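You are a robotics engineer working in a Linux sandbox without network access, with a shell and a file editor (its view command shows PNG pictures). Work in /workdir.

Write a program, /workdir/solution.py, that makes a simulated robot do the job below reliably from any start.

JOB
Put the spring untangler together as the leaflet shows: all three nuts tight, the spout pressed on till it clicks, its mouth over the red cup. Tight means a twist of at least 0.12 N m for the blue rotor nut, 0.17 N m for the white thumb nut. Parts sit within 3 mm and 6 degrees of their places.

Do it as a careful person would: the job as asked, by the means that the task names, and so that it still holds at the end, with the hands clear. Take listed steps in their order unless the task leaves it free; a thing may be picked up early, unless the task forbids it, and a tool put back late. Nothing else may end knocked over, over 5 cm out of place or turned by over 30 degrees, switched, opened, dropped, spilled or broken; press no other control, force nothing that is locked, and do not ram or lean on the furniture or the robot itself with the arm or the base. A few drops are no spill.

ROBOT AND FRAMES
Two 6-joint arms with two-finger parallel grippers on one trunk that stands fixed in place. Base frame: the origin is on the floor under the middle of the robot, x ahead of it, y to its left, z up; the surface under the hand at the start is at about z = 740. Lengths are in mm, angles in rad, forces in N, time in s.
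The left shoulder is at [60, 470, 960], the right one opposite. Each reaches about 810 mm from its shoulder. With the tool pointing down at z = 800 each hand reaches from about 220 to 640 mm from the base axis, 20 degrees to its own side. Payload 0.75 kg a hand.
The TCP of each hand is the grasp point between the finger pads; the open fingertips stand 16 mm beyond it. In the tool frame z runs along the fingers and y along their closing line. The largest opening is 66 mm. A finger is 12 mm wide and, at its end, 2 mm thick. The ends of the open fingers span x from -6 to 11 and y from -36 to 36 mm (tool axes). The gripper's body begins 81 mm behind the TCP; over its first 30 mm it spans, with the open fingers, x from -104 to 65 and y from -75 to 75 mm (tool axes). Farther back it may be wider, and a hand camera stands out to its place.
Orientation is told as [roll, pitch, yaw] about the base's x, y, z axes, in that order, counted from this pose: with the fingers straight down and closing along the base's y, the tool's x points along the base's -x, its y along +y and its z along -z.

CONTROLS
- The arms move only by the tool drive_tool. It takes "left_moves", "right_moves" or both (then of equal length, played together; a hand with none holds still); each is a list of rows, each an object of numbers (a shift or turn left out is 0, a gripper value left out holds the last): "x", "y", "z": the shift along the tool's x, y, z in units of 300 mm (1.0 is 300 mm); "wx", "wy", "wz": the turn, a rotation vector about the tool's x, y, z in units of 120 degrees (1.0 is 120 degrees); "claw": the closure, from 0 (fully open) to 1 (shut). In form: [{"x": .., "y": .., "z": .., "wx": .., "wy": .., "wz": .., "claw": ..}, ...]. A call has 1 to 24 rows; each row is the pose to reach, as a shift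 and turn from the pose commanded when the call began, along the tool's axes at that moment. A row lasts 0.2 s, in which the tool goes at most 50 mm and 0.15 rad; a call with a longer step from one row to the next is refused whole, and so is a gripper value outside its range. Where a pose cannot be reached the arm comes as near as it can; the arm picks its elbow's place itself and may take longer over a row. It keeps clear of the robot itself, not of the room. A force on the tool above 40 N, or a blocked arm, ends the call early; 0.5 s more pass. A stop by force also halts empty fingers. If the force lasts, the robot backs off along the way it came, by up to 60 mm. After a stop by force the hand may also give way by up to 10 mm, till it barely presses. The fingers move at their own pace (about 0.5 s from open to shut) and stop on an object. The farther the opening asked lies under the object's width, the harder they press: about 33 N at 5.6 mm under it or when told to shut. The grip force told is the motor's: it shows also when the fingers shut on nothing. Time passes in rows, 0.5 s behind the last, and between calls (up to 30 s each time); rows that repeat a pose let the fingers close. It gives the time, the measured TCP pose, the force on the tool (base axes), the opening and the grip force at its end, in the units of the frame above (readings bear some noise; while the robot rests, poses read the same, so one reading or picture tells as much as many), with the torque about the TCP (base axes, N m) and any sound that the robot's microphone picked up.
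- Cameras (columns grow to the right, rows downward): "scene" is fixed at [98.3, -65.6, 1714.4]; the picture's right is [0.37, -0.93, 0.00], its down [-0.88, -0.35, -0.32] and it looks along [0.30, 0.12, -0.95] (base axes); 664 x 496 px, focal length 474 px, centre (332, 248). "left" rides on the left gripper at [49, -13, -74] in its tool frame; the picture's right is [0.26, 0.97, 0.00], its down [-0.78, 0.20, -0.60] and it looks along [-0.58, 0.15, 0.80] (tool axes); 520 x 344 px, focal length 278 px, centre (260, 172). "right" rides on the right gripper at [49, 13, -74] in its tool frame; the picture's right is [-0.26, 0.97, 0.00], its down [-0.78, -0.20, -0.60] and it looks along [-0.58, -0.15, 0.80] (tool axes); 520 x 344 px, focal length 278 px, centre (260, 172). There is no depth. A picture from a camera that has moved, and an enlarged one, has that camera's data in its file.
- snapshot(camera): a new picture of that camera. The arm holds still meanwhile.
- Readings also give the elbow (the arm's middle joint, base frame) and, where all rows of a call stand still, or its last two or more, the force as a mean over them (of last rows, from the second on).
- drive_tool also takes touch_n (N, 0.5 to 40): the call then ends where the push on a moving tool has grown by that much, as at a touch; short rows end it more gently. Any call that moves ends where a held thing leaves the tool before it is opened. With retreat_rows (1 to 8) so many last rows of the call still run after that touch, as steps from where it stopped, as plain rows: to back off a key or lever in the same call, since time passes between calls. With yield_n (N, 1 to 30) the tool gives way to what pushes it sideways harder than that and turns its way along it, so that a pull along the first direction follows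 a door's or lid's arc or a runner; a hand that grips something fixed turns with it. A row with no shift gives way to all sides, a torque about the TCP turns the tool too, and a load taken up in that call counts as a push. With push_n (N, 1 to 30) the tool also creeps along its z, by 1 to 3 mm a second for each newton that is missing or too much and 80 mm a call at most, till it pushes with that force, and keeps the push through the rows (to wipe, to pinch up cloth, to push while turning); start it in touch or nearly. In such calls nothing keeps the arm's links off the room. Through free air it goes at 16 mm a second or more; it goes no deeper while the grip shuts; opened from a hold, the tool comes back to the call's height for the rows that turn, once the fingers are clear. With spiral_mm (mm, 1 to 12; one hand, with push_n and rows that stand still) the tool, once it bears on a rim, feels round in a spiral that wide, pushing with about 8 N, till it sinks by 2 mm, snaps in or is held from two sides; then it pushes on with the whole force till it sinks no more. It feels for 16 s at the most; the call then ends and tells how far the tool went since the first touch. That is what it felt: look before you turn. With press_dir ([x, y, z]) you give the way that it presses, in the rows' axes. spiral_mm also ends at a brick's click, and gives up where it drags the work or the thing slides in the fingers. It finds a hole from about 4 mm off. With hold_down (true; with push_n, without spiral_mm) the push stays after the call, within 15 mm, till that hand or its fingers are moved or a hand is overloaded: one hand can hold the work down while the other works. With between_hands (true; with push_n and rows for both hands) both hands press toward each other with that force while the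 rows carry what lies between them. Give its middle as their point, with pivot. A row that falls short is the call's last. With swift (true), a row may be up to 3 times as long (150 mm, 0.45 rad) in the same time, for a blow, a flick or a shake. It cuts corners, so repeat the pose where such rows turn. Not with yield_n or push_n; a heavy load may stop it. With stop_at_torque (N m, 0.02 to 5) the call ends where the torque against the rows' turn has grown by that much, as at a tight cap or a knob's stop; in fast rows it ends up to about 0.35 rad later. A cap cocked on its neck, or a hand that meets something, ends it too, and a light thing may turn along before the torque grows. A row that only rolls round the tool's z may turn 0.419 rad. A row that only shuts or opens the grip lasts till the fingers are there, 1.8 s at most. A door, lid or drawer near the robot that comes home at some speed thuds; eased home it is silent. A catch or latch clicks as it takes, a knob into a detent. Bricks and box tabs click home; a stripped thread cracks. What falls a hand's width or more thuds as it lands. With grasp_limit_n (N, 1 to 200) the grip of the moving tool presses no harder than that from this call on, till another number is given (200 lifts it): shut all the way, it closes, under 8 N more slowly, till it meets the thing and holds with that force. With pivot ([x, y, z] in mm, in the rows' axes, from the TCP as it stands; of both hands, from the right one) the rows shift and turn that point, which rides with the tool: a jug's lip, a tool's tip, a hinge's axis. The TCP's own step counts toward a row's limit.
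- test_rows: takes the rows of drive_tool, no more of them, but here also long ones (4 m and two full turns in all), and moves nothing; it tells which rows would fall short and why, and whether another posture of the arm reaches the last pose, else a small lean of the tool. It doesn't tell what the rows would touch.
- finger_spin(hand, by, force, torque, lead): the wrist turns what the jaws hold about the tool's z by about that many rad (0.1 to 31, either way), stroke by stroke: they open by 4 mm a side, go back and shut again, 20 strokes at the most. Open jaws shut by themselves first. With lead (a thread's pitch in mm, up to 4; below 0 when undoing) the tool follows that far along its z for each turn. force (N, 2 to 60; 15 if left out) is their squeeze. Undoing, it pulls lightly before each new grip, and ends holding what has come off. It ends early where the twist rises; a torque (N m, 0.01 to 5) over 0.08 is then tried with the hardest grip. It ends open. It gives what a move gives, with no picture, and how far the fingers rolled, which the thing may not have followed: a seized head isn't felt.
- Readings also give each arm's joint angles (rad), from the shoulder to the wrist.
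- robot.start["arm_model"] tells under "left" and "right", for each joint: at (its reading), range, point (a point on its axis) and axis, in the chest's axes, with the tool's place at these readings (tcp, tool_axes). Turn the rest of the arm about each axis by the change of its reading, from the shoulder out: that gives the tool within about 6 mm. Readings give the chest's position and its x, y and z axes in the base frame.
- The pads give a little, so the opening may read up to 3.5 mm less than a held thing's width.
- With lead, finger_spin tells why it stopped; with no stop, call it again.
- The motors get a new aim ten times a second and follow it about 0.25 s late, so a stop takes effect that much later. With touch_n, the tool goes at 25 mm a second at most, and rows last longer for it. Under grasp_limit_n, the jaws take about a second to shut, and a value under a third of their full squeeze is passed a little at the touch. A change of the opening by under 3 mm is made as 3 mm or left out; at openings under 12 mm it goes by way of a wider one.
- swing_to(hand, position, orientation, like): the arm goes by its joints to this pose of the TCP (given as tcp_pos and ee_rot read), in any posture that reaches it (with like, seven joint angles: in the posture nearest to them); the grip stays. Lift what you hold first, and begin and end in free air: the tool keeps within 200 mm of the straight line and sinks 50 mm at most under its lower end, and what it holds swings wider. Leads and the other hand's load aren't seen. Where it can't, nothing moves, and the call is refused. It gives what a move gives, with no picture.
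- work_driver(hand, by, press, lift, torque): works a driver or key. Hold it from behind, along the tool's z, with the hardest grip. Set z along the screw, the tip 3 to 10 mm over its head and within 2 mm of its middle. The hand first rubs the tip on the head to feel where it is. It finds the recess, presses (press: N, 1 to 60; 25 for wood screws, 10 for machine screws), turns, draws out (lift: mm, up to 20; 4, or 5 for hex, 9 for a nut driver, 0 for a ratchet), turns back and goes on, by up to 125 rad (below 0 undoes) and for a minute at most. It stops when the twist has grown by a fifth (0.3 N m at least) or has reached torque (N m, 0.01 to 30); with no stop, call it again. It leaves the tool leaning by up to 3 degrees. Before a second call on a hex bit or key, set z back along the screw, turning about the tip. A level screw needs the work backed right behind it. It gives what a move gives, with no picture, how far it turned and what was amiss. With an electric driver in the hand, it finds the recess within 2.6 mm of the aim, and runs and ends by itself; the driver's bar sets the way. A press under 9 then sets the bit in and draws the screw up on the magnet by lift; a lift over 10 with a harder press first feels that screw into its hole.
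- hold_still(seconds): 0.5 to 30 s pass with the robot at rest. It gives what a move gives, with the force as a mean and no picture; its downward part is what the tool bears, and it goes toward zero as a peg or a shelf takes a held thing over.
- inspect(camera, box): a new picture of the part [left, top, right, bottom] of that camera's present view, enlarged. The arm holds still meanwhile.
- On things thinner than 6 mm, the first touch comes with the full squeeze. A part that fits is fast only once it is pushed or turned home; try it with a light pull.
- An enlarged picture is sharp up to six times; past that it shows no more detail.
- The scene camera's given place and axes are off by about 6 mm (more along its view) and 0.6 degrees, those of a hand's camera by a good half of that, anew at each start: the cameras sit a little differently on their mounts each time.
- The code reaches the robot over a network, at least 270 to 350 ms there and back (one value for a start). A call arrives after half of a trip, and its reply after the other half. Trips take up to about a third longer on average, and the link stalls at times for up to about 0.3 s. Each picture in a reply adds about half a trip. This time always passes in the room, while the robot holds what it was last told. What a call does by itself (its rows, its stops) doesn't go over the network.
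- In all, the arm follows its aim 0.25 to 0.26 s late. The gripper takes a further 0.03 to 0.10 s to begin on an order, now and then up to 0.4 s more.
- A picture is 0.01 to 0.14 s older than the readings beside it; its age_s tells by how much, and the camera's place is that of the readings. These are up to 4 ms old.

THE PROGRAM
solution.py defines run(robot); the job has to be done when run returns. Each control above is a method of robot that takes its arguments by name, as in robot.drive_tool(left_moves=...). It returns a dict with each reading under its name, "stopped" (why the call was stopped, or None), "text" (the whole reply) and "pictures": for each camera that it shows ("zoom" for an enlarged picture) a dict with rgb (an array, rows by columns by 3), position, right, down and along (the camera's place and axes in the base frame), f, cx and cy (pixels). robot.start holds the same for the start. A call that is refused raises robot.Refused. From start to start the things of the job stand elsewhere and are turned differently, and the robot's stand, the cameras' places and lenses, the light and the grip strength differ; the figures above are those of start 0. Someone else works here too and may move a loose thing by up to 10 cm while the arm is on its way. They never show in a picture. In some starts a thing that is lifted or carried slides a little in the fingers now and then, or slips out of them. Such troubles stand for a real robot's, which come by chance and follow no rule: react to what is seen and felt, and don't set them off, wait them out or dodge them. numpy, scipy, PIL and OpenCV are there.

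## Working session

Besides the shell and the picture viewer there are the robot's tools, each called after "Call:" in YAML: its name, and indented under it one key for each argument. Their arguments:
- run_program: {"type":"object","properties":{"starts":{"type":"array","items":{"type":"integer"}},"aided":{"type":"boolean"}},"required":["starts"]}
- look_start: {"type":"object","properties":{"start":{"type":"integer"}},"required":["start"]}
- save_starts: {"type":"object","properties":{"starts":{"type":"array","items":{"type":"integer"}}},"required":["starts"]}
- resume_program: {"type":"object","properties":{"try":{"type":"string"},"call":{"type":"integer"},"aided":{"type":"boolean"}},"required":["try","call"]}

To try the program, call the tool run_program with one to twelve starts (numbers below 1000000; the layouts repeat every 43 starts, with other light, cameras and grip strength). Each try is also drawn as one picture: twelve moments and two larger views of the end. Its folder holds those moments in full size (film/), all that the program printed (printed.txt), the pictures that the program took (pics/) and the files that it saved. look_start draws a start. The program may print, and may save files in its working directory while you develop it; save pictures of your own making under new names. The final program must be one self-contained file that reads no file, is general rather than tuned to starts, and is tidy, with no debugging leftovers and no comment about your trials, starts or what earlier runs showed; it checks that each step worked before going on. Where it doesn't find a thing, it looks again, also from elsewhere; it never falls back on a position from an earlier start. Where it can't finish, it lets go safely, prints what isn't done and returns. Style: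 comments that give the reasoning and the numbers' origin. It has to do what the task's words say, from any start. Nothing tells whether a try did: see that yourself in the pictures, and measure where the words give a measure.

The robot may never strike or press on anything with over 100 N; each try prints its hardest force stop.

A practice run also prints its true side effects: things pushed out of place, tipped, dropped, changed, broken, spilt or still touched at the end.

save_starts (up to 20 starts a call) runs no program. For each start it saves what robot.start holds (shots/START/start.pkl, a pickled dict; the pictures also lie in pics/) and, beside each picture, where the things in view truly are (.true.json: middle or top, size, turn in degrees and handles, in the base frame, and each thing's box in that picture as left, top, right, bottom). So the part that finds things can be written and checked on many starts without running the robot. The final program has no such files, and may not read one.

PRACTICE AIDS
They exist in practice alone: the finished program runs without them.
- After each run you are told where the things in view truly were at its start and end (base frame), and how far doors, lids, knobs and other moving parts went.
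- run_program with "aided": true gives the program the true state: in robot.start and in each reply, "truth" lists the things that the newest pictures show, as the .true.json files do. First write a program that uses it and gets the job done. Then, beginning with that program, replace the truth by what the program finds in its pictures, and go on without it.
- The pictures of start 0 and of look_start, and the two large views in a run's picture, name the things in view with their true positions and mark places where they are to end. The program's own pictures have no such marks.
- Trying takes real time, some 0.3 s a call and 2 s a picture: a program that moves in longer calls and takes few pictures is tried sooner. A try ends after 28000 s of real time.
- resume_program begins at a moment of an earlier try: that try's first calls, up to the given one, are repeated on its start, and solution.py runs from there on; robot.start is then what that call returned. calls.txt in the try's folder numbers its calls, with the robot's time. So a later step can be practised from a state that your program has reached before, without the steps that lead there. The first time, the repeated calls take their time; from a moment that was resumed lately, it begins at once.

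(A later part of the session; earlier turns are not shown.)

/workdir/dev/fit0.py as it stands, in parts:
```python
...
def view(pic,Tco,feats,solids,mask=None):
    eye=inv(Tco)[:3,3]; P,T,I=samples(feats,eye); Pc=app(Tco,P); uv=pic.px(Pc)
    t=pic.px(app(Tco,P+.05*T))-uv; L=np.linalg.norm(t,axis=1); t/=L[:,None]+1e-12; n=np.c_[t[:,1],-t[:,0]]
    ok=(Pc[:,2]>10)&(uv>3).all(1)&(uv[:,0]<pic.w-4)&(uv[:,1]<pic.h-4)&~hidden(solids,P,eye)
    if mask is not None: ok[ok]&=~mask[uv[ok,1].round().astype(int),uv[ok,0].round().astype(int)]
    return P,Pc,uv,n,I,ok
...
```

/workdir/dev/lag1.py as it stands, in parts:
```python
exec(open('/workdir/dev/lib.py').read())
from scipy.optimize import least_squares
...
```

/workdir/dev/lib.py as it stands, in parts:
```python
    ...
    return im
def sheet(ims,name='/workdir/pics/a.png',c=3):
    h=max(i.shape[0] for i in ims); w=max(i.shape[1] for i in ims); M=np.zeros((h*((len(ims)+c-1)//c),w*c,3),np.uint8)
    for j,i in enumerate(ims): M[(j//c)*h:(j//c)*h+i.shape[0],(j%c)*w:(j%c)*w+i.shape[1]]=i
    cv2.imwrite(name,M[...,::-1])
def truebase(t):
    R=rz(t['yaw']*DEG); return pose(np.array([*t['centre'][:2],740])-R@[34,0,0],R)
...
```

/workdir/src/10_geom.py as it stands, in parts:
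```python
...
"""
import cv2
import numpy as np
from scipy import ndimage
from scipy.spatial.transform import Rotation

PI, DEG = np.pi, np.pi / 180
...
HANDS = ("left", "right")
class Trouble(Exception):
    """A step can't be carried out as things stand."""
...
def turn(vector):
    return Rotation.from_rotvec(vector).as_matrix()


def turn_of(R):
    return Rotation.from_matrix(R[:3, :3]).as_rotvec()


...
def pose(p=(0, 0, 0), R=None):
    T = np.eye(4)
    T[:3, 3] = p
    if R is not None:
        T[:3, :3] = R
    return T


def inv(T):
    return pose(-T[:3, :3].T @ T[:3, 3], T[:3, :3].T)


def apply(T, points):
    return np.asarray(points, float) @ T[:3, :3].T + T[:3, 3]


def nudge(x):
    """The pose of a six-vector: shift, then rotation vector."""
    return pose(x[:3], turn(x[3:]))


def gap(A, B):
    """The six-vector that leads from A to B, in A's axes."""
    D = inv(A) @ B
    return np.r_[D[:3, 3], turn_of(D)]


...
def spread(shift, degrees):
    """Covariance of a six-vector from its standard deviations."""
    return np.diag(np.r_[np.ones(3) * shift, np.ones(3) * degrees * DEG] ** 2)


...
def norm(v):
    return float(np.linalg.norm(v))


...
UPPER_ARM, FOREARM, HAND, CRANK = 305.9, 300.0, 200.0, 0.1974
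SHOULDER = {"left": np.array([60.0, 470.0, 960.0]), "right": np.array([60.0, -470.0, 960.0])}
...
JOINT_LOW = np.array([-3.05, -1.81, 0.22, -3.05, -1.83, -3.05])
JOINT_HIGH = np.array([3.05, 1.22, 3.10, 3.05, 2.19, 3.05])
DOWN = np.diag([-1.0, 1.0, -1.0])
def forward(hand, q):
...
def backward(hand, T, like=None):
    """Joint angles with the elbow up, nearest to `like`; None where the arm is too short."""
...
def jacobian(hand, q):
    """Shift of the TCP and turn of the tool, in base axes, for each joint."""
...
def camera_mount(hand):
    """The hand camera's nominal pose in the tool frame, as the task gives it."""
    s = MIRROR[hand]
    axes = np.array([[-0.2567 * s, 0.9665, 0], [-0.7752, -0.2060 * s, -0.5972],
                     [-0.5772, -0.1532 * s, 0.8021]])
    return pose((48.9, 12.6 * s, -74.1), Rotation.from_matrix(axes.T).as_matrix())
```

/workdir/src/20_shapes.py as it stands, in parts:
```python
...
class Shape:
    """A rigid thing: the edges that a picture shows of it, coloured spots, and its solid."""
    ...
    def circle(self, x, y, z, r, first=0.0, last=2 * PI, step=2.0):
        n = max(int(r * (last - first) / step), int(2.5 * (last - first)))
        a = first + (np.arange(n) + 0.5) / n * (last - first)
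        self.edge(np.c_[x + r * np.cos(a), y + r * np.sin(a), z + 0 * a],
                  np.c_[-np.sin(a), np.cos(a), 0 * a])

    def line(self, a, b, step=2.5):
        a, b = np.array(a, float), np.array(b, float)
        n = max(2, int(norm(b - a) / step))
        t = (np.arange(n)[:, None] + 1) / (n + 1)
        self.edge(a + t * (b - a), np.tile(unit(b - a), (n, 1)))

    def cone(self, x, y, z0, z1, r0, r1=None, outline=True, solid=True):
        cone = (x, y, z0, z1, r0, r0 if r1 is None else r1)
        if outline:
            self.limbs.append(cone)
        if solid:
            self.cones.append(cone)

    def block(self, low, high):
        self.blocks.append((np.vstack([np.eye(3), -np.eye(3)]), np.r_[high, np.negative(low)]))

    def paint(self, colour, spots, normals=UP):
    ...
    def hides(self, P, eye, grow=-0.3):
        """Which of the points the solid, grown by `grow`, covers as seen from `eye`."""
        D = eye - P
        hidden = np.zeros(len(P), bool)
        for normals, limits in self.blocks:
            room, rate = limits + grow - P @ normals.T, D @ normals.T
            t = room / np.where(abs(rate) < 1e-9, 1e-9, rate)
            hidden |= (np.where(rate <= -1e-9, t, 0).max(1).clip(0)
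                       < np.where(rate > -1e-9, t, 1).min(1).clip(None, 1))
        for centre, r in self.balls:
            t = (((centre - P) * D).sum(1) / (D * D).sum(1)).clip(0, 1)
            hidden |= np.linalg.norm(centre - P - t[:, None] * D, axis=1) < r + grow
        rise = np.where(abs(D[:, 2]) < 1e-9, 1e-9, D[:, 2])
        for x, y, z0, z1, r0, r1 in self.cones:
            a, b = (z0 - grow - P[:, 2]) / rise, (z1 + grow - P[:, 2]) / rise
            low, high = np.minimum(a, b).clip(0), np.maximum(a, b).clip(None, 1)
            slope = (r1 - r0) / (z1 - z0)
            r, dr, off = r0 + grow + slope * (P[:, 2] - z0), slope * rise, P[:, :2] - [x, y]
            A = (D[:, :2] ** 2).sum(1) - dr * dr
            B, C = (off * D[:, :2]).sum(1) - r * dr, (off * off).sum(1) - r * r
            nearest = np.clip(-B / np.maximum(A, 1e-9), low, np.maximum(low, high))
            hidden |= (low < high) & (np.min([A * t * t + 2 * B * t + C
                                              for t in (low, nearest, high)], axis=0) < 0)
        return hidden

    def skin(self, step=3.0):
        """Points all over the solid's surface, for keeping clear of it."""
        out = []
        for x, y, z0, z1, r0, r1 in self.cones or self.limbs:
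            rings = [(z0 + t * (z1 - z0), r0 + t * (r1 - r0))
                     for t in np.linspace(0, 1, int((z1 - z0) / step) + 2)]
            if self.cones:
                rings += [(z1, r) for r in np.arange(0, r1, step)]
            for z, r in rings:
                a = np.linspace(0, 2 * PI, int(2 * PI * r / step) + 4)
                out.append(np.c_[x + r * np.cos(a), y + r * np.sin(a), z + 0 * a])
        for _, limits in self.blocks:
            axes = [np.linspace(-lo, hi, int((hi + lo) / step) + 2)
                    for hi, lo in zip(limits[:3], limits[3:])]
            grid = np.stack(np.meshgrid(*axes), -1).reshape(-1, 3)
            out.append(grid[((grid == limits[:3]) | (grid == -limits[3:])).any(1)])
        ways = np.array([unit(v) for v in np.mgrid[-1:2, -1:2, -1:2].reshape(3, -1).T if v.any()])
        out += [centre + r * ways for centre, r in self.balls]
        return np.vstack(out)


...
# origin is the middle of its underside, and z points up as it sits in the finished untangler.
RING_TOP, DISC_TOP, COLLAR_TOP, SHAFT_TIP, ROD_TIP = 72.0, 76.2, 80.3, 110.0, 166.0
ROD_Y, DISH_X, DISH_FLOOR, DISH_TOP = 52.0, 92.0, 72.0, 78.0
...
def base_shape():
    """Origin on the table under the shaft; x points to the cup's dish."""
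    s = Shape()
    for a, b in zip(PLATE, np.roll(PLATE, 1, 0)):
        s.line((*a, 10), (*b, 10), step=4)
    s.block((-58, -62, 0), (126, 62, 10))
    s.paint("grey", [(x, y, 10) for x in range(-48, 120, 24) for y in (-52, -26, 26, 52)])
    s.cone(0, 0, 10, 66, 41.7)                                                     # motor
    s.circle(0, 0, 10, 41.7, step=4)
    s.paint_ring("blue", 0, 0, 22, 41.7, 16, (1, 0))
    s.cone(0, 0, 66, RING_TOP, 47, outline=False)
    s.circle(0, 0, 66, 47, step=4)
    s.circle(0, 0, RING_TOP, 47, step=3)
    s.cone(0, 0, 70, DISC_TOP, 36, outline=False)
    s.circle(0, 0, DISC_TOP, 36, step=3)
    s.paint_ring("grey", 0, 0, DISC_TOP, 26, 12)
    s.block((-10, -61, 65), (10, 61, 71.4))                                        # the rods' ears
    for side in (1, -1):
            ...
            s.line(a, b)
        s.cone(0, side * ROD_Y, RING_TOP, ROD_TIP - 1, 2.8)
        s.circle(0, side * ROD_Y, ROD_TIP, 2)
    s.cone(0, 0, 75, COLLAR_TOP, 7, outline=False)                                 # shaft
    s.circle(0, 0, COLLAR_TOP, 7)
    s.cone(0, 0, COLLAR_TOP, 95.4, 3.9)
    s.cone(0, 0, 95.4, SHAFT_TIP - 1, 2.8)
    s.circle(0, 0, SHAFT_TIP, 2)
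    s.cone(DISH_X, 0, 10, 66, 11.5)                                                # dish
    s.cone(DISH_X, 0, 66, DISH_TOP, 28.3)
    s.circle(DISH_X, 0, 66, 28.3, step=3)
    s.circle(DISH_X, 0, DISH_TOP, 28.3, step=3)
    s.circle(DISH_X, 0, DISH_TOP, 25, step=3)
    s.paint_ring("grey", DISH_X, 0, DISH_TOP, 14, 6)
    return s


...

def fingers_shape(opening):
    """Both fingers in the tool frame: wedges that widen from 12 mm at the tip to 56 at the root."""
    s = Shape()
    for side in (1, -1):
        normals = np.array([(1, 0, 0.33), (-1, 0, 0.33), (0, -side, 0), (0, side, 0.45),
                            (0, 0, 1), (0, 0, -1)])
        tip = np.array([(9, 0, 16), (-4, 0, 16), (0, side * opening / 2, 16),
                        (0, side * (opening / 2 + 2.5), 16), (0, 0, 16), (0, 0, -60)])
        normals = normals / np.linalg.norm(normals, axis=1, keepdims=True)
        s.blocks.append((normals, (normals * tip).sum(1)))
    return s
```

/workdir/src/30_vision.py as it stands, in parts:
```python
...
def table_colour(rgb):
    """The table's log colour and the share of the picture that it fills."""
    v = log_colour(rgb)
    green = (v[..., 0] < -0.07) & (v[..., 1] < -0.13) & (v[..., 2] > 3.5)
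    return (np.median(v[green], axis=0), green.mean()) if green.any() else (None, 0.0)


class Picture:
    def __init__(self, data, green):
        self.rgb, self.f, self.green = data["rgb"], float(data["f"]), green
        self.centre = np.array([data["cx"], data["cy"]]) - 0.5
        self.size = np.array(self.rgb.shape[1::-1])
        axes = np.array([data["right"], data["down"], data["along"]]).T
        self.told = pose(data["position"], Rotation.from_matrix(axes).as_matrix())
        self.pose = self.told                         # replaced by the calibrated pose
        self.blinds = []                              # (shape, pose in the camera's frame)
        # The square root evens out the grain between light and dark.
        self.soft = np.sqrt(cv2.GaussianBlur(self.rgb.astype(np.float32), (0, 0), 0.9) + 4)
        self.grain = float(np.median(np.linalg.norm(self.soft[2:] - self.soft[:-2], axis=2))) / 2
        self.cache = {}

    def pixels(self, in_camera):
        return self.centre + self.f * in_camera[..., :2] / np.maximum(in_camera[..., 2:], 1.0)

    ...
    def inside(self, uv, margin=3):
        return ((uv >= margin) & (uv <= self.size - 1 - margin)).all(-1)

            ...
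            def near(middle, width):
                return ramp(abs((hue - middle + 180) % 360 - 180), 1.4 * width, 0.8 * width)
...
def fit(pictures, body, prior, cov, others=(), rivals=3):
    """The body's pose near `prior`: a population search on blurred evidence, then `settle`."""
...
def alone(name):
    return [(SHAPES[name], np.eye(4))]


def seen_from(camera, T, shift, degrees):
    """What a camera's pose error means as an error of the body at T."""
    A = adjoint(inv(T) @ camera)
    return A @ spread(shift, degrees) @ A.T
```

Call:
run_program:
  starts: [1,4]
  aided: true

```text
start 1: the program ran to its end; ended at 444 s after 152 calls; force stops 0; side effects: none; picture: runs/011_start1/film.png
truly, at the start (base frame, mm): untangler base middle [509.0, 28.0, 823.0], turned -103.0 degrees; orange rotor middle [313.0, 43.0, 748.0], turned 139.0 degrees; clear drum middle [512.0, 197.0, 775.0], turned -76.0 degrees; black drum lid middle [321.0, 164.0, 751.0], turned 96.0 degrees; red catch cup middle [393.0, -166.0, 764.0], turned -169.0 degrees; yellow funnel middle [576.0, -138.0, 766.0], turned 179.0 degrees; blue rotor nut middle [394.0, 42.0, 747.0], turned -60.0 degrees; white thumb nut middle [231.0, -199.0, 747.0], turned 34.0 degrees; white thumb nut middle [332.0, -125.0, 747.0], turned -126.0 degrees; grey outlet spout middle [293.0, -50.0, 749.0], turned 37.0 degrees; brass thumb nut middle [413.0, -283.0, 747.0], turned -90.0 degrees; ram bar middle [350.0, -340.0, 747.0], turned -90.0 degrees; peg board middle [509.0, -160.0, 759.0], turned -76.0 degrees; steel lever middle [280.0, -343.0, 754.0], turned 180.0 degrees; red spacer middle [473.0, -285.0, 750.0], turned -90.0 degrees; brass thumb nut middle [413.0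, -343.0, 747.0], turned -90.0 degrees
truly, at the end (base frame, mm): untangler base middle [509.0, 28.0, 823.0], turned -103.0 degrees; orange rotor middle [313.0, 43.0, 748.0], turned 139.0 degrees; clear drum middle [512.0, 197.0, 775.0], turned -76.0 degrees; black drum lid middle [321.0, 164.0, 751.0], turned 96.0 degrees; red catch cup middle [393.0, -166.0, 764.0], turned -169.0 degrees; yellow funnel middle [576.0, -138.0, 766.0], turned 179.0 degrees; blue rotor nut middle [394.0, 42.0, 747.0], turned -60.0 degrees; white thumb nut middle [231.0, -199.0, 747.0], turned 34.0 degrees; white thumb nut middle [332.0, -125.0, 747.0], turned -126.0 degrees; grey outlet spout middle [293.0, -50.0, 749.0], turned 37.0 degrees; leaflet middle [739.0, 56.0, 873.0], turned -92.0 degrees; steel lever middle [280.0, -343.0, 754.0], turned 180.0 degrees; black ball knob middle [280.0, -490.0, 753.0], turned -90.0 degrees; peg board middle [509.0, -160.0, 759.0], turned -76.0 degrees; ram bar middle [350.0, -340.0, 747.0], turned -90.0 degrees; brass die middle [350.0, -490.0, 751.0], turned -90.0 degrees
step mean [ 1.1  9.  -3.1  1.1  5.4  0.8] std [ 2.3 14.1  8.7  3.7  5.7  2.8] band [np.float64(0.9), np.float64(5.7), np.float64(3.4), np.float64(1.8), np.float64(2.9), np.float64(1.7)] res [np.float64(2.1), np.float64(12.9), np.float64(8.0), np.float64(3.3), np.float64(5.0), np.float64(2.2)]
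ramp mean [-1.  10.7 -5.4  1.8  5.4 -0.5] std [ 2.6 12.8  4.7  2.6  4.7  2.7] band [np.float64(2.2), np.float64(9.0), np.float64(1.7), np.float64(0.9), np.float64(0.6), np.float64(0.9)] res [np.float64(1.5), np.float64(9.2), np.float64(4.4), np.float64(2.4), np.float64(4.7), np.float64(2.6)]
dither mean [-1.6 10.7 -3.8  2.7  5.5 -1. ] std [1.6 3.7 4.3 1.7 3.3 2.2] band [np.float64(-0.3), np.float64(1.2), np.float64(-1.6), np.float64(0.4), np.float64(-0.1), np.float64(-0.1)] res [np.float64(1.6), np.float64(3.5), np.float64(4.0), np.float64(1.7), np.float64(3.3), np.float64(2.2)]
dither2 mean [-2.1 11.6 -7.   2.9  8.4 -1.5] std [1.1 3.  3.4 1.5 3.8 2.3] band [np.float64(-0.5), np.float64(0.4), np.float64(-0.1), np.float64(0.8), np.float64(-0.3), np.float64(-0.8)] res [np.float64(1.0), np.float64(3.0), np.float64(3.4), np.float64(1.3), np.float64(3.8), np.float64(2.2)]
above mean [ -3.4  -2.9 -13.1  -1.1   1.7  -3.6] std [2.  3.3 6.1 2.1 3.8 3. ] band [np.float64(-0.2), np.float64(0.0), np.float64(-2.6), np.float64(-0.5), np.float64(-1.1), np.float64(-0.4)] res [np.float64(2.0), np.float64(3.3), np.float64(5.5), np.float64(2.1), np.float64(3.6), np.float64(2.9)]
hold mean [ -2.4  13.1 -10.6   1.9   6.6  -1.8] std [ 2.1 12.8  7.4  1.8  3.3  3.9] band [np.float64(1.3), np.float64(10.7), np.float64(5.1), np.float64(0.7), np.float64(1.2), np.float64(2.9)] res [np.float64(1.7), np.float64(7.1), np.float64(5.4), np.float64(1.7), np.float64(3.1), np.float64(2.7)]

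start 4: the program ran to its end; ended at 460 s after 152 calls; force stops 0; side effects: none; picture: runs/011_start4/film.png
truly, at the start (base frame, mm): untangler base middle [468.0, 55.0, 823.0], turned 6.0 degrees; orange rotor middle [418.0, 176.0, 748.0], turned 81.0 degrees; clear drum middle [437.0, 293.0, 775.0], turned -150.0 degrees; black drum lid middle [294.0, 319.0, 751.0], turned -90.0 degrees; red catch cup middle [283.0, -138.0, 764.0], turned 159.0 degrees; yellow funnel middle [305.0, 0.0, 766.0], turned 119.0 degrees; blue rotor nut middle [413.0, -185.0, 747.0], turned -90.0 degrees; white thumb nut middle [385.0, -97.0, 747.0], turned 46.0 degrees; white thumb nut middle [259.0, 135.0, 747.0], turned -153.0 degrees; grey outlet spout middle [320.0, 136.0, 749.0], turned 93.0 degrees; brass thumb nut middle [413.0, -233.0, 747.0], turned -90.0 degrees; ram bar middle [350.0, -290.0, 747.0], turned -90.0 degrees; steel lever middle [280.0, -293.0, 754.0], turned 180.0 degrees; peg board middle [485.0, -101.0, 759.0], turned -90.0 degrees; red spacer middle [473.0, -235.0, 750.0], turned -90.0 degrees; brass thumb nut middle [413.0, -293.0, 747.0], turned -90.0 degrees
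truly, at the end (base frame, mm): untangler base middle [468.0, 55.0, 823.0], turned 6.0 degrees; orange rotor middle [418.0, 176.0, 748.0], turned 81.0 degrees; clear drum middle [437.0, 293.0, 775.0], turned -150.0 degrees; black drum lid middle [294.0, 319.0, 751.0], turned -90.0 degrees; red catch cup middle [283.0, -138.0, 764.0], turned 159.0 degrees; yellow funnel middle [305.0, 0.0, 766.0], turned 119.0 degrees; blue rotor nut middle [413.0, -185.0, 747.0], turned -90.0 degrees; white thumb nut middle [385.0, -97.0, 747.0], turned 46.0 degrees; white thumb nut middle [259.0, 135.0, 747.0], turned -153.0 degrees; grey outlet spout middle [320.0, 136.0, 749.0], turned 93.0 degrees; leaflet middle [707.0, 48.0, 873.0], turned -83.0 degrees; peg board middle [485.0, -101.0, 759.0], turned -90.0 degrees; black ball knob middle [280.0, -440.0, 753.0], turned -90.0 degrees; steel lever middle [280.0, -293.0, 754.0], turned 180.0 degrees; brass die middle [350.0, -440.0, 751.0], turned -90.0 degrees; ram bar middle [350.0, -290.0, 747.0], turned -90.0 degrees
step mean [-0.9  9.4 -2.5  1.7  4.7  0.2] std [ 2.7 15.2  6.5  3.   4.1  3.1] band [np.float64(0.6), np.float64(7.3), np.float64(0.8), np.float64(1.9), np.float64(0.7), np.float64(1.5)] res [np.float64(2.7), np.float64(13.3), np.float64(6.5), np.float64(2.3), np.float64(4.1), np.float64(2.7)]
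ramp mean [-1.9 10.9 -5.6  2.2  6.1  0.2] std [ 2.5 12.8  4.4  3.   4.4  3.6] band [np.float64(1.2), np.float64(8.8), np.float64(2.1), np.float64(1.6), np.float64(1.3), np.float64(1.5)] res [np.float64(2.2), np.float64(9.3), np.float64(3.9), np.float64(2.5), np.float64(4.2), np.float64(3.2)]
dither mean [-2.5 12.7 -6.6  2.3  5.4 -0.3] std [1.3 4.  5.7 1.4 3.6 2.2] band [np.float64(-0.2), np.float64(1.1), np.float64(-1.9), np.float64(0.6), np.float64(-0.9), np.float64(-0.2)] res [np.float64(1.2), np.float64(3.9), np.float64(5.4), np.float64(1.3), np.float64(3.5), np.float64(2.2)]
dither2 mean [-2.2 12.6 -9.7  2.6  8.2 -0.9] std [1.8 4.2 4.7 1.2 3.9 2.4] band [np.float64(-0.3), np.float64(-0.8), np.float64(-2.2), np.float64(-0.2), np.float64(-1.8), np.float64(-0.0)] res [np.float64(1.8), np.float64(4.1), np.float64(4.1), np.float64(1.2), np.float64(3.5), np.float64(2.4)]
above mean [ -5.7  -2.2 -15.9  -0.3   5.3  -5.7] std [1.9 3.7 6.6 1.3 5.1 3.4] band [np.float64(-0.6), np.float64(0.7), np.float64(-2.8), np.float64(0.3), np.float64(-0.8), np.float64(-1.1)] res [np.float64(1.8), np.float64(3.7), np.float64(6.0), np.float64(1.2), np.float64(5.1), np.float64(3.2)]
hold mean [ -2.4  11.1 -10.9   2.8   8.1   0.2] std [ 2.1 13.9  7.8  1.9  4.5  3.4] band [np.float64(0.7), np.float64(12.2), np.float64(4.8), np.float64(1.0), np.float64(0.6), np.float64(2.3)] res [np.float64(2.0), np.float64(6.6), np.float64(6.1), np.float64(1.6), np.float64(4.5), np.float64(2.5)]
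```

```bash
cd /workdir && python3 - <<'EOF'
exec(open('/workdir/dev/lib.py').read())
import matplotlib; matplotlib.use('Agg'); import matplotlib.pyplot as plt
fig,ax=plt.subplots(2,6,figsize=(18,6))
out=pickle.load(open('runs/011_start1/fr.pkl','rb'))
for j in range(6):
    for c,m in zip('rgbcmk',out):
        Q,M,P,A=map(np.array,zip(*out[m])); 
        if m in('step','ramp','hold'): ax[0,j].plot((Q-P)[:,j]*1000,(M-P)[:,j]*1000,c+'.',label=m)
    E=np.vstack([np.array([r[1]-r[0] for r in out[m]]) for m in out])*1000; ax[1,j].plot(E[:,j],'.-'); ax[0,j].grid(); ax[1,j].grid()
ax[0,0].legend(); plt.tight_layout(); plt.savefig('pics/a.png',dpi=75)
EOF
```

```text
Traceback (most recent call last):
  File "<stdin>", line 2, in <module>
ModuleNotFoundError: No module named 'matplotlib'
```

```bash
cd /workdir && cat >> dev/lib.py <<'EOF'
def plot(series,w=300,h=240,title=''):
    im=np.full((h,w,3),255,np.uint8); X=np.concatenate([s[0] for s in series]); Y=np.concatenate([s[1] for s in series])
    f=lambda x,y:(int(10+(x-X.min())/(np.ptp(X)+1e-9)*(w-20)),int(h-10-(y-Y.min())/(np.ptp(Y)+1e-9)*(h-30)))
    cv2.line(im,f(X.min(),0),f(X.max(),0),(200,200,200)); cv2.line(im,f(0,Y.min()),f(0,Y.max()),(200,200,200))
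    for s,c in zip(series,[(255,0,0),(0,160,0),(0,0,255),(0,170,170),(200,0,200),(0,0,0)]*3):
        for x,y in zip(*s): cv2.circle(im,f(x,y),2,c,-1)
    cv2.putText(im,'%s x%.0f..%.0f y%.1f..%.1f'%(title,X.min(),X.max(),Y.min(),Y.max()),(3,12),0,.4,(0,0,0)); return im
EOF
python3 - <<'EOF'
exec(open('/workdir/dev/lib.py').read())
out=pickle.load(open('runs/011_start1/fr.pkl','rb')); a=[];b=[]
for j in range(5):
    s=[]
    for m in ('step','ramp','hold'):
        Q,M,P,A=map(np.array,zip(*out[m])); s.append(((Q-P)[:,j]*1000,(M-P)[:,j]*1000))
    a.append(plot(s,title='j%d'%j))
    b.append(plot([(np.arange(24)+24*i,np.array([r[1]-r[0] for r in out[m]])[:,j]*1000) for i,m in enumerate(out)]))
sheet(a+b,c=5)
EOF
```

```text
(no output)
```

View /workdir/pics/a.png

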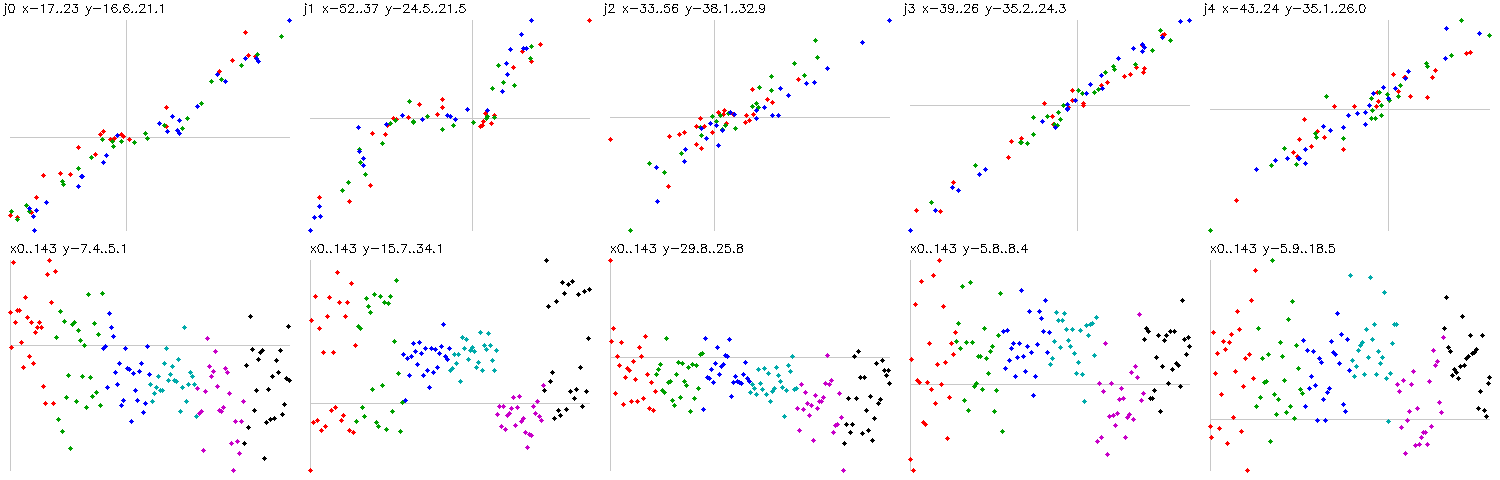

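```bash
cd /workdir && python3 - <<'EOF'
exec(open('/workdir/dev/lib.py').read())
for S in (1,4):
  out=pickle.load(open(f'runs/011_start{S}/fr.pkl','rb'))
  for m in ('dither','dither2','above','ramp'):
    Q,M,P,A=map(np.array,zip(*out[m])); E=M-Q; E-=E.mean(0); q=Q.mean(0); R=rz(q[0]); J=jacobian('left',q); C=np.c_[E@J[:3].T@R.T,E@J[3:].T@R.T*1000]
    print(S,m,'rad,tan,z,rot',C.std(0),'corr 1-2,2-4,0-3',np.corrcoef(E.T)[[1,2,0],[2,4,3]], 'slope',[round(np.polyfit((Q-A)[:,j],E[:,j],1)[0],2) for j in range(6)])
  Q,M,P,A=map(np.array,zip(*out['dither2'])); E=(M-Q)*1000; X=np.c_[(Q-Q.mean(0))*1000,(Q-A)*1000,np.ones(24)]
  c=np.linalg.lstsq(X,E,rcond=None)[0]; print((E-X@c).std(0)*np.sqrt(24/11))
EOF
```

```text
1 dither rad,tan,z,rot [0.64 0.81 1.65 1.69 3.27 1.6 ] corr 1-2,2-4,0-3 [-0.52 -0.74 -0.26] slope [np.float64(0.04), np.float64(-0.1), np.float64(-0.01), np.float64(-0.02), np.float64(-0.04), np.float64(-0.04)]
1 dither2 rad,tan,z,rot [0.66 0.55 1.79 1.5  3.7  2.21] corr 1-2,2-4,0-3 [-0.06 -0.62 -0.34] slope [np.float64(0.01), np.float64(-0.03), np.float64(-0.07), np.float64(-0.04), np.float64(0.02), np.float64(0.02)]
1 above rad,tan,z,rot [0.92 0.85 0.9  2.13 2.85 2.78] corr 1-2,2-4,0-3 [-0.87 -0.76 -0.55] slope [np.float64(-0.02), np.float64(-0.01), np.float64(0.13), np.float64(0.02), np.float64(0.05), np.float64(0.01)]
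1 ramp rad,tan,z,rot [ 1.41  1.13  6.46  2.58 14.01  3.74] corr 1-2,2-4,0-3 [-0.18  0.   -0.56] slope [np.float64(-0.18), np.float64(-0.48), np.float64(-0.17), np.float64(-0.14), np.float64(-0.2), np.float64(-0.1)]
[0.94 2.76 3.39 1.35 3.6  2.22]
4 dither rad,tan,z,rot [0.92 0.68 2.18 1.39 5.13 1.68] corr 1-2,2-4,0-3 [-0.35 -0.7  -0.07] slope [np.float64(0.01), np.float64(-0.06), np.float64(0.04), np.float64(-0.03), np.float64(-0.01), np.float64(0.01)]
4 dither2 rad,tan,z,rot [0.74 0.88 2.23 1.24 5.48 2.13] corr 1-2,2-4,0-3 [-0.26 -0.7  -0.37] slope [np.float64(-0.01), np.float64(0.01), np.float64(0.17), np.float64(0.0), np.float64(0.06), np.float64(-0.02)]
4 above rad,tan,z,rot [0.97 1.02 1.74 1.27 3.96 2.4 ] corr 1-2,2-4,0-3 [-0.6  -0.75  0.09] slope [np.float64(-0.02), np.float64(-0.02), np.float64(0.1), np.float64(-0.02), np.float64(0.02), np.float64(0.03)]
4 ramp rad,tan,z,rot [ 1.1   1.07  6.39  3.   13.25  4.68] corr 1-2,2-4,0-3 [-0.21 -0.31 -0.56] slope [np.float64(-0.17), np.float64(-0.47), np.float64(-0.13), np.float64(-0.17), np.float64(-0.09), np.float64(-0.14)]
[2.17 5.   4.68 1.22 4.28 3.  ]
```

```bash
cd /workdir && python3 - <<'EOF'
import re
p='src/20_shapes.py'; s=open(p).read()
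s=s.replace('''    def block(self, low, high):
        self.blocks.append((np.vstack([np.eye(3), -np.eye(3)]), np.r_[high, np.negative(low)]))
''','''    def hull(self, corners):
        hull = ConvexHull(corners)
        planes = np.unique(hull.equations.round(5), axis=0)
        self.blocks.append((planes[:, :3], -planes[:, 3], hull.points[hull.simplices]))

    def block(self, low, high):
        self.hull(list(product(*zip(low, high))))
''')
s=s.replace("for normals, limits in self.blocks:\n            room","for normals, limits, _ in self.blocks:\n            room")
s=s.replace('''        for _, limits in self.blocks:
            axes = [np.linspace(-lo, hi, int((hi + lo) / step) + 2)
                    for hi, lo in zip(limits[:3], limits[3:])]
            grid = np.stack(np.meshgrid(*axes), -1).reshape(-1, 3)
            out.append(grid[((grid == limits[:3]) | (grid == -limits[3:])).any(1)])
''','''        for a, b, c in (triangle for *_, triangles in self.blocks for triangle in triangles):
            for t in np.linspace(0, 1, int(max(norm(b - a), norm(c - a)) / step) + 2):
                out.append(np.linspace(a + t * (b - a), a + t * (c - a),
                                       int(t * norm(c - b) / step) + 2))
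''')
s=s.replace('''        out += [centre + r * ways for centre, r in self.balls]
        return np.vstack(out)
''','''        out = np.vstack(out + [centre + r * ways for centre, r in self.balls])
        return out[np.unique((out / (0.7 * step)).round(), axis=0, return_index=True)[1]]
''')
i=s.index('def fingers_shape')
s=s[:i]+'''FINGER_TIP, PAD_X, WIDEST = 16.0, 3.4, 66.0


@lru_cache(maxsize=None)
def fingers_shape(opening):
    """Both fingers in the tool frame: wedges whose middle lies PAD_X off the wrist's axis."""
    s = Shape()
    for side in (1, -1):
        def corner(back, across, outer):
            half, y = ((5.0 + 0.21 * back, min(1.8 + 0.43 * back, 26)) if outer
                       else (4.6 + 0.35 * back, 0.095 * back))
            return PAD_X + across * min(half, 28), side * (opening / 2 + y), FINGER_TIP - back
        s.hull([corner(*c) for c in product((0, 56, 67, 92), (1, -1), (0, 1))])
        s.line(corner(0.1, 1, 0), corner(0.4, -1, 0), step=1.5)
        s.line(corner(1, 1, 1), corner(33, 1, 1), step=1.5)
        s.line(corner(1, -1, 0), corner(30, -1, 0), step=1.5)
    return s


def hand_shape():
    """The gripper behind the fingers: rail, camera, the block opposite it, and the wrist."""
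    s = Shape()
    s.block((-25, -76, -112), (28, 76, -76))
    s.block((25, -28, -105), (66, 28, -67))
    s.block((-114, -28, -150), (-25, 28, -100))
    s.block((-40, -42, -240), (40, 42, -112))
    return s
'''
s=s.replace('''s.line((*a, 10), (*b, 10), step=4)''','''s.line((*a, 10), (*b, 10), step=4)''')
s=s.replace("RING_TOP, DISC_TOP, COLLAR_TOP, SHAFT_TIP, ROD_TIP = 72.0, 76.2, 80.3, 110.0, 166.0","RING_TOP, DISC_TOP, COLLAR_TOP, SHAFT_TIP, ROD_TIP = 72.0, 76.2, 80.2, 109.6, 166.0")
s=s.replace("    s.circle(0, 0, 10, 41.7, step=4)\n","    s.circle(0, 0, 11, 41.8, step=4)\n").replace("s.cone(0, 0, 10, 66, 41.7) ","s.cone(0, 0, 10, 66, 41.9) ")
s=s.replace("s.circle(DISH_X, 0, DISH_TOP, 28.3, step=3)","s.circle(DISH_X, 0, DISH_TOP + 0.4, 28.5, step=3)").replace("s.circle(DISH_X, 0, DISH_TOP, 25, step=3)","s.circle(DISH_X, 0, DISH_TOP - 0.4, 24.7, step=3)").replace("28.3","28.5").replace("10, 66, 11.5)","10, 66, 11.9)")
open(p,'w').write(s)
p='src/10_geom.py'; s=open(p).read()
s=s.replace('''import cv2
import numpy as np
from scipy import ndimage
from scipy.spatial.transform''','''from functools import lru_cache
from itertools import product

import cv2
import numpy as np
from scipy import ndimage
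from scipy.optimize import least_squares
from scipy.spatial import ConvexHull, cKDTree
from scipy.spatial.transform''')
open(p,'w').write(s)
EOF
cat > src/40_arm.py <<'EOF'


# ---------------------------------------------------------------------------------------- arms

# What is off about an arm: six joint zeros, the shoulder's pose and the camera's pose on the hand.
ERROR_SIZE = np.r_[np.array([0.7, 0.7, 0.7, 2, 2, 2]) * DEG, [2] * 3, [0.2 * DEG] * 3,
                   [4] * 3, [0.3 * DEG] * 3]
# How far a joint stays behind its aim after a short step, and how widely it lands round that.
STICKING = np.array([0.0025, 0.016, 0.005, 0.002, 0.003, 0.003])
SCATTER = np.array([0.0016, 0.0035, 0.004, 0.0016, 0.0035, 0.0025])
JOINT_SETS = np.array(list(product((False, True), repeat=6))[1:])


def sag(q):
    """The shoulder and the elbow hang below their aim in proportion to the hand's lever."""
    fore = FOREARM * np.sin(q[1] + q[2]) + 90 * np.sin(q[1] + q[2] + q[4] * np.cos(q[3]))
    return np.array([0, 0.011 * (fore + UPPER_ARM * np.sin(q[1] + CRANK)), 0.008 * fore, 0, 0, 0]) / 300


class Arm:
    """One arm. Poses are true ones, by the calibration; `q` and `aim` are in the motors' terms."""

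    def __init__(self, rig, hand):
        self.rig, self.hand = rig, hand
        self.errors = np.zeros(18)
        self.biases = [np.zeros(6)]                   # of the pose reading against the pictures'
        self.claw, self.holding = 0.0, None           # holding: (part, its pose in the tool frame)
        self.note(rig.robot.start)
        self.aim = self.q - sag(self.q)

    def note(self, reply):
        if self.hand + "_tcp_pos" not in reply:
            return
        at, rot, angles, self.opening, force, torque = (
            reply[f"{self.hand}_{key}"] for key in
            ("tcp_pos", "ee_rot", "joint angles", "opening", "contact_force", "ft_torque"))
        self.force, self.torque = np.array(force), np.array(torque)
        self.read = pose(at, Rotation.from_euler("xyz", rot).as_matrix() @ DOWN)
        # The pose reading is finer than the joint readings, which only pick the branch.
        angles, bias = np.delete(angles, 2), np.mean(self.biases, axis=0)
        q = backward(self.hand, pose(at + bias[:3], turn(bias[3:]) @ self.read[:3, :3]), angles)
        self.q = angles if q is None or abs(q - angles).max() > 0.02 else q

    def joints_in(self, picture):
        return backward(self.hand, picture.told @ inv(camera_mount(self.hand)), self.q)

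    def stand(self):
        at = pose(SHOULDER[self.hand])
        return at @ nudge(self.errors[6:12]) @ inv(at)

    def mount(self):
        return camera_mount(self.hand) @ nudge(self.errors[12:])

    def tool(self, q=None):
        return self.stand() @ forward(self.hand, (self.q if q is None else q) + self.errors[:6])

    def joints(self, T, like=None):
        """The joint readings at which the tool is truly at T, or None if that is out of range."""
        q = backward(self.hand, inv(self.stand()) @ T, like)
        if q is None:
            return None
        q = q - self.errors[:6]
        return q if (q > JOINT_LOW + 0.04).all() and (q < JOINT_HIGH - 0.04).all() else None

    def play(self, aims, claw=None, **options):
        """Sends joint aims as rows, 24 to a call. Returns the last reply."""
        self.claw = self.claw if claw is None else float(claw)
        for first in range(0, len(aims), 24):
            chunk, origin = aims[first:first + 24], forward(self.hand, self.aim)
            rows = [gap(origin, forward(self.hand, q)) / ([300] * 3 + [120 * DEG] * 3) for q in chunk]
            rows = [dict(zip(("x", "y", "z", "wx", "wy", "wz"), row.tolist())) for row in rows]
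            if claw is not None:
                rows = [dict(row, claw=self.claw) for row in rows]
            reply = self.rig.call("drive_tool", **{self.hand + "_moves": rows}, **options)
            self.aim = chunk[-1]
            if reply["stopped"]:
                self.forget_aim()
                break
        return reply

    def forget_aim(self):
        """After the robot has chosen an aim itself, all that is known is that it lies near."""
        self.aim = self.q - sag(self.q)

    def bound_aim(self):
        """In free air no joint rests farther from its aim than its friction allows."""
        rest, room = self.q - sag(self.q), STICKING + 2.5 * SCATTER
        self.aim = np.clip(self.aim, rest - room, rest + room)

    def follow(self, path, speed=35.0, **options):
        """Runs through joint postures at about `speed` mm a row, easing in and out."""
        path = np.array([self.q, *path])
        poses = [forward(self.hand, q) for q in path]
        steps = np.array([gap(a, b) for a, b in zip(poses, poses[1:])])
        rows = np.maximum(np.linalg.norm(steps[:, :3], axis=1) / speed,
                          np.linalg.norm(steps[:, 3:], axis=1) / min(0.11, speed / 250))
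        rows = np.r_[0, np.cumsum(rows + 1e-6)]
        ease = np.minimum(np.arange(1, int(rows[-1]) + 4), 3.0)
        ease = np.cumsum(np.minimum(ease, ease[::-1]))
        path = np.array([np.interp(ease / ease[-1] * rows[-1], rows, joint) for joint in path.T]).T
        # Each joint's aim leads it by its friction, in the direction in which it is going.
        aims, lead = [], self.aim - self.q + sag(self.q)
        for before, q in zip([self.q, *path], path):
            going = np.minimum(abs(q - before) / 0.002, 1)
            lead = lead + going * (0.8 * STICKING * np.sign(q - before) - lead)
            aims.append(q - sag(q) + lead)
        return self.play(aims, **options)

    def straight(self, A, B, like):
        """Joint postures that take the tool along a straight line; None if one is out of range."""
        x, path = gap(A, B), []
        for t in np.linspace(0, 1, int(max(norm(x[:3]) / 15, norm(x[3:]) / 0.1)) + 2)[1:]:
            like = self.joints(A @ nudge(t * x), like)
            if like is None:
                return None
            path.append(like)
        return path

    def slide(self, T, speed=15.0, **options):
        path = self.straight(self.tool(), T, self.q)
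        if path is None:
            raise Trouble(f"the {self.hand} arm can't reach along that line")
        return self.follow(path, speed, **options)

    def home_in(self, T, point=(0, 0, 0), across=0.6, height=1.5, degrees=0.8, tries=25):
        """Trims until `point` of the tool is within these tolerances of where T has it.

        Every joint that moves lands at random within its SCATTER, so each try moves only the
        set of joints that promises the least error, and the others stay stuck where they are.
        """
        scale = 1 / np.array([across, across, height] + [degrees * DEG] * 3)
        lead = np.outer((-1, 1), STICKING)
        for _ in range(tries):
            now = self.tool()
            miss = scale * np.r_[apply(T, point) - apply(now, point),
                                 turn_of(T[:3, :3] @ now[:3, :3].T)]
            if max(norm(miss[:2]), abs(miss[2]), norm(miss[3:])) < 1:
                return True
            J = jacobian(self.hand, self.q + self.errors[:6])
            J[:3] += np.cross(J[3:].T, now[:3, :3] @ point).T
            J *= scale[:, None]
            plans = []
            for moved in JOINT_SETS:
                step = np.zeros(6)
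                step[moved] = np.linalg.lstsq(J[:, moved], miss, rcond=None)[0]
                plans.append((norm(miss - J @ step) ** 2 + 0.6 * norm(J * SCATTER * moved) ** 2,
                              step))
            step = min(plans, key=lambda plan: plan[0])[1]
            before, way, joints = self.q, (step > 0).astype(int), np.arange(6)
            aim = np.where(step != 0, before + step - sag(before) + lead[way, joints], self.aim)
            count = int(abs(step).max() / 0.02) + 1
            if self.play(list(np.linspace(self.aim, aim, count + 1)[1:]))["stopped"]:
                return False
            short = np.where(step != 0, before + step - self.q, 0)
            lead[way, joints] += 0.6 * short
            lead = np.clip(lead, -STICKING - 5 * SCATTER, STICKING + 5 * SCATTER)
        return False

    def open_to(self, opening, **options):
        return self.play([self.aim] * 2, claw=np.clip(1 - opening / WIDEST, 0, 1), **options)


class Rig:
    """The robot with its cameras, and their calibration."""

    def __init__(self, robot):
        self.robot = robot
        self.arms = {hand: Arm(self, hand) for hand in HANDS}
        self.scene_error = np.zeros(6)
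        self.greens, self.lenses = {}, {}
        for camera, data in robot.start["pictures"].items():
            self.lenses[camera] = self.develop(camera, data, wide=True)

    def call(self, name, **arguments):
        try:
            reply = getattr(self.robot, name)(**arguments)
        except self.robot.Refused as refusal:
            raise Trouble(f"{name} was refused: {refusal}") from None
        for arm in self.arms.values():
            arm.note(reply)
        return reply

    def develop(self, camera, data, wide):
        if wide:
            green, share = table_colour(data["rgb"])
            if share > self.greens.get(camera, (None, 0))[1]:
                self.greens[camera] = green, share
        # A camera that hasn't seen the table yet is taken to have no cast.
        green = self.greens.get(camera, (np.array([-0.24, -0.17, 4.5]), 0))[0]
        picture = Picture(data, green, camera)
        if camera in self.arms:
            arm = self.arms[camera]
            picture.q, picture.opening = arm.joints_in(picture), round(arm.opening, 1)
            told = picture.told @ inv(camera_mount(camera))
            arm.biases.append(np.r_[told[:3, 3] - arm.read[:3, 3],
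                                    turn_of(told[:3, :3] @ arm.read[:3, :3].T)])
        self.place(picture)
        return picture

    def place(self, picture):
        """Gives a picture its camera's calibrated pose."""
        if picture.camera in self.arms:
            arm = self.arms[picture.camera]
            picture.pose = arm.tool(picture.q) @ arm.mount()
            picture.blinds = [(fingers_shape(picture.opening), inv(arm.mount()))]
        else:
            picture.pose = picture.told @ nudge(self.scene_error)

    def snapshot(self, camera):
        return self.develop(camera, self.call("snapshot", camera=camera)["pictures"][camera], True)

    def close_up(self, camera, points, margin):
        """An enlarged picture of these points and `margin` mm round them; None if out of view."""
        lens = self.lenses[camera]
        arm = self.arms.get(camera)
        at = arm.tool() @ arm.mount() if arm else lens.told @ nudge(self.scene_error)
        seen = apply(inv(at), np.reshape(points, (-1, 3)))
        uv = lens.pixels(seen[seen[:, 2] > 20])
        if not lens.inside(uv).any():
            return None
        room = margin * lens.f / np.median(seen[:, 2].clip(20))
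        low, high = np.maximum(uv.min(0) - room, 0), np.minimum(uv.max(0) + room, lens.size)
        half = lens.size / 2 * np.clip(((high - low) / lens.size).max(), 1 / 6, 1)
        if half[0] > 0.45 * lens.size[0]:
            return self.snapshot(camera)
        middle = np.clip((low + high) / 2, half, lens.size - half)
        box = [int(v) for v in (*(middle - half), *(middle + half))]
        return self.develop(camera, self.call("inspect", camera=camera, box=box)["pictures"]["zoom"],
                            False)

    def calibrate(self, base_views, finger_views, base):
        """Fits the errors of both arms and of the scene camera, and the base's pose, to views of
        the base and of the fingers. A view is (picture, pose in its camera's frame, information).
        """
        size = np.r_[ERROR_SIZE, ERROR_SIZE, [5, 5, 8], [0.6 * DEG] * 3,
                     [30, 30, 0.5], np.array([0.15, 0.15, 10]) * DEG]
        # No view counts as better than the arm's own model is: 0.2 mm and 0.08 degrees.
        roots = [np.linalg.cholesky(np.linalg.inv(np.linalg.inv(information + 1e-6 * np.eye(6))
                                                  + spread(0.2, 0.08))).T
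                 for *_, information in base_views + finger_views]

        def misses(x):
            errors = x * size
            self.arms["left"].errors, self.arms["right"].errors = errors[:18], errors[18:36]
            self.scene_error, B = errors[36:42], base @ nudge(errors[42:])
            for picture, *_ in base_views:
                self.place(picture)
            gaps = [gap(picture.pose @ seen, B) for picture, seen, _ in base_views]
            gaps += [gap(self.arms[picture.camera].mount() @ seen, np.eye(4))
                     for picture, seen, _ in finger_views]
            gaps = np.array([root @ g for root, g in zip(roots, gaps)])
            return gaps, np.linalg.norm(gaps, axis=1, keepdims=True)

        x, trust = np.zeros(48), 1.0
        for _ in range(3):                            # a view that disagrees loses its say
            x = least_squares(lambda x: np.r_[(misses(x)[0] * trust).ravel(), x], x, method="lm",
                              ftol=1e-3).x
            trust = 1 / np.hypot(1, misses(x)[1] / 5)
        return base @ nudge((x * size)[42:]), misses(x)[1].ravel()
EOF
python3 - <<'EOF'
p='/workdir/src/30_vision.py'; s=open(p).read()
s=s.replace('''    def __init__(self, data, green):
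        self.rgb, self.f, self.green = data["rgb"], float(data["f"]), green
''','''    def __init__(self, data, green, camera=None):
        self.rgb, self.f, self.green, self.camera = data["rgb"], float(data["f"]), green, camera
        self.q = self.opening = None                  # of the arm that carries the camera
''')
open(p,'w').write(s)
EOF
cat > dev/cal4.py <<'EOF'
exec(open('/workdir/dev/lib.py').read())
class Fake:
    Refused=KeyError
X=pickle.load(open('dev/cal3.pkl','rb'))
for S in (1,4,8):
    L=pickle.load(open(f'runs/010_start{S}/log.pkl','rb')); f=Fake(); f.start=pickle.load(open(f'shots/{S}/start.pkl','rb')); rig=Rig(f)
    Tb=truebase([t for t in L[2][2]['truth'] if t['name']=='untangler base'][0]); BV=[]; FV=[]
    for i,(n,k,r,st) in enumerate(L):
        for a in rig.arms.values(): a.note(r)
        if n=='snapshot': full=rig.develop(k['camera'],r['pictures'][k['camera']],True)
        if n=='inspect':
            cam=k['camera']; p=rig.develop(cam,r['pictures']['zoom'],False)
            cov=seen_from(p.told@(inv(camera_mount(cam)) if cam!='scene' else np.eye(4)),Tb,6,2.5 if cam!='scene' else .6)+spread(1,1)
            ft=fit([p],alone('base'),Tb,cov); BV.append((p,inv(p.pose)@ft.T,ft.information))
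            if cam!='scene':
                T=full.pose@inv(camera_mount(cam)); full.blinds=[]
                ff=fit([full],[(fingers_shape(full.opening),np.eye(4))],T,seen_from(full.pose,T,4,.3)+spread(.01,.01)); FV.append((full,inv(full.pose)@ff.T,ff.information))
                if S==1 and len(FV)%4==0: print(cam,'%.2f'%ff.edges,gap(camera_mount(cam),inv(FV[-1][1]))*[1,1,1,57,57,57],'%.2f'%ft.edges)
    for n in (22,8,6):
        ids=[0]+[1+i for i in range(n)]+[23+i for i in range(n)]
        t0=time.time(); B,m=rig.calibrate([BV[i] for i in ids],[FV[i-1] for i in ids[1:] if (i-1)%22<4],Tb)
        E=[]
        for i,(p,Z,I) in enumerate(BV):
            rig.place(p); e=gap(B,p.pose@Z); E.append(np.r_[e[:3]+np.cross(e[3:],[0,0,100]),e[3:]/DEG])
        E=np.array(E); print(S,n,'t %.1f'%(time.time()-t0),'rms',np.sqrt((E[1:]**2).mean(0)),'max',abs(E[1:]).max(0),'miss',np.median(m).round(1),m.max().round(1),'B',gap(Tb,B)*[1,1,1,57,57,57])
        print('    mounts',[rig.arms[h].errors[12:]*[1,1,1,57,57,57] for h in HANDS])
EOF
time python3 dev/cal4.py
```

```text
left 0.95 [ 0.39  2.89  2.54 -0.16  0.05  0.22] 0.86
left 0.98 [ 0.41  3.1   2.5  -0.1   0.03  0.2 ] 0.84
left 0.94 [ 0.41  3.48  1.94 -0.06  0.03  0.12] 0.76
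left 0.77 [ 1.29 -0.2  12.47 -0.12  0.    0.14] 0.79
left 0.96 [ 0.46  3.2   2.26 -0.08  0.01  0.2 ] 0.79
right 0.99 [-0.54  3.4  -6.32 -0.07 -0.04 -0.02] 0.82
right 0.99 [-0.54  3.39 -6.48 -0.11 -0.04 -0.07] 0.85
right 0.97 [-0.57  3.46 -6.48 -0.06 -0.03 -0.01] 0.84
right 0.99 [-0.57  3.4  -6.36 -0.08 -0.04 -0.05] 0.88
right 0.99 [-0.53  3.5  -6.59 -0.05 -0.03 -0.  ] 0.83
right 0.97 [-0.6   3.48 -6.31 -0.03 -0.04 -0.01] 0.77
1 22 t 4.8 rms [0.2  0.17 0.27 0.09 0.07 0.06] max [0.44 0.35 0.61 0.2  0.24 0.16] miss 1.3 2.4 B [-1.01  5.29  0.03 -0.02  0.04  0.61]
    mounts [array([ 0.41,  3.15,  2.23, -0.2 ,  0.1 ,  0.28]), array([-0.32,  3.28, -6.6 , -0.15, -0.18, -0.01])]
1 8 t 2.0 rms [0.22 0.25 0.3  0.09 0.07 0.07] max [0.5  0.64 0.65 0.2  0.23 0.16] miss 1.0 2.5 B [-1.25  4.96  0.08 -0.03  0.06  0.61]
    mounts [array([ 0.35,  3.1 ,  2.14, -0.19,  0.11,  0.26]), array([-0.31,  3.32, -6.61, -0.16, -0.18, -0.02])]
1 6 t 1.6 rms [0.23 0.19 0.3  0.1  0.08 0.07] max [0.47 0.46 0.65 0.22 0.24 0.16] miss 0.8 2.3 B [-1.21  4.86  0.06 -0.    0.05  0.63]
    mounts [array([ 0.34,  3.05,  2.12, -0.22,  0.1 ,  0.24]), array([-0.28,  3.32, -6.57, -0.15, -0.19, -0.02])]
4 22 t 5.0 rms [0.21 0.25 0.3  0.1  0.05 0.06] max [0.57 0.73 0.84 0.22 0.11 0.14] miss 1.3 3.1 B [-2.28 -2.05 -0.14  0.04  0.13  0.03]
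    mounts [array([-1.33,  4.13,  1.58,  0.26, -0.01,  0.07]), array([-3.99,  0.19,  7.04,  0.15,  0.09, -0.13])]
4 8 t 2.2 rms [0.25 0.27 0.36 0.1  0.07 0.07] max [0.7  0.67 0.94 0.23 0.2  0.15] miss 0.9 2.5 B [-2.4  -1.76 -0.07  0.06  0.1   0.05]
    mounts [array([-1.47,  3.99,  1.53,  0.23,  0.04,  0.04]), array([-3.8 ,  0.09,  7.06,  0.13,  0.04, -0.08])]
4 6 t 1.5 rms [0.27 0.31 0.38 0.1  0.08 0.07] max [0.74 0.79 0.97 0.26 0.2  0.16] miss 0.8 2.3 B [-1.89 -1.92 -0.07  0.06  0.07  0.01]
    mounts [array([-1.53,  3.94,  1.49,  0.18,  0.08,  0.04]), array([-3.76,  0.09,  7.02,  0.13,  0.04, -0.07])]
8 22 t 4.6 rms [0.18 0.24 0.26 0.09 0.06 0.07] max [0.5  0.56 0.7  0.19 0.15 0.2 ] miss 1.4 2.6 B [-2.79 -1.52  0.27 -0.19 -0.03 -0.27]
    mounts [array([-2.54, -1.83,  4.36,  0.03,  0.21,  0.3 ]), array([ 0.17, -2.97,  6.35,  0.1 , -0.11, -0.02])]
8 8 t 1.7 rms [0.2  0.33 0.26 0.11 0.07 0.07] max [0.53 1.01 0.68 0.3  0.19 0.18] miss 1.1 2.0 B [-3.08 -0.81  0.3  -0.16 -0.03 -0.31]
    mounts [array([-2.64, -1.75,  4.37,  0.06,  0.21,  0.29]), array([ 0.23, -3.04,  6.29,  0.1 , -0.11,  0.01])]
8 6 t 1.5 rms [0.23 0.37 0.25 0.11 0.08 0.08] max [0.63 1.16 0.63 0.32 0.18 0.18] miss 0.9 1.9 B [-3.05 -0.49  0.27 -0.15 -0.04 -0.31]
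    mounts [array([-2.7 , -1.7 ,  4.4 ,  0.1 ,  0.23,  0.3 ]), array([ 0.2 , -3.01,  6.29,  0.12, -0.09,  0.01])]
real	0m56.221s
user	0m56.302s
sys	0m1.999s
```

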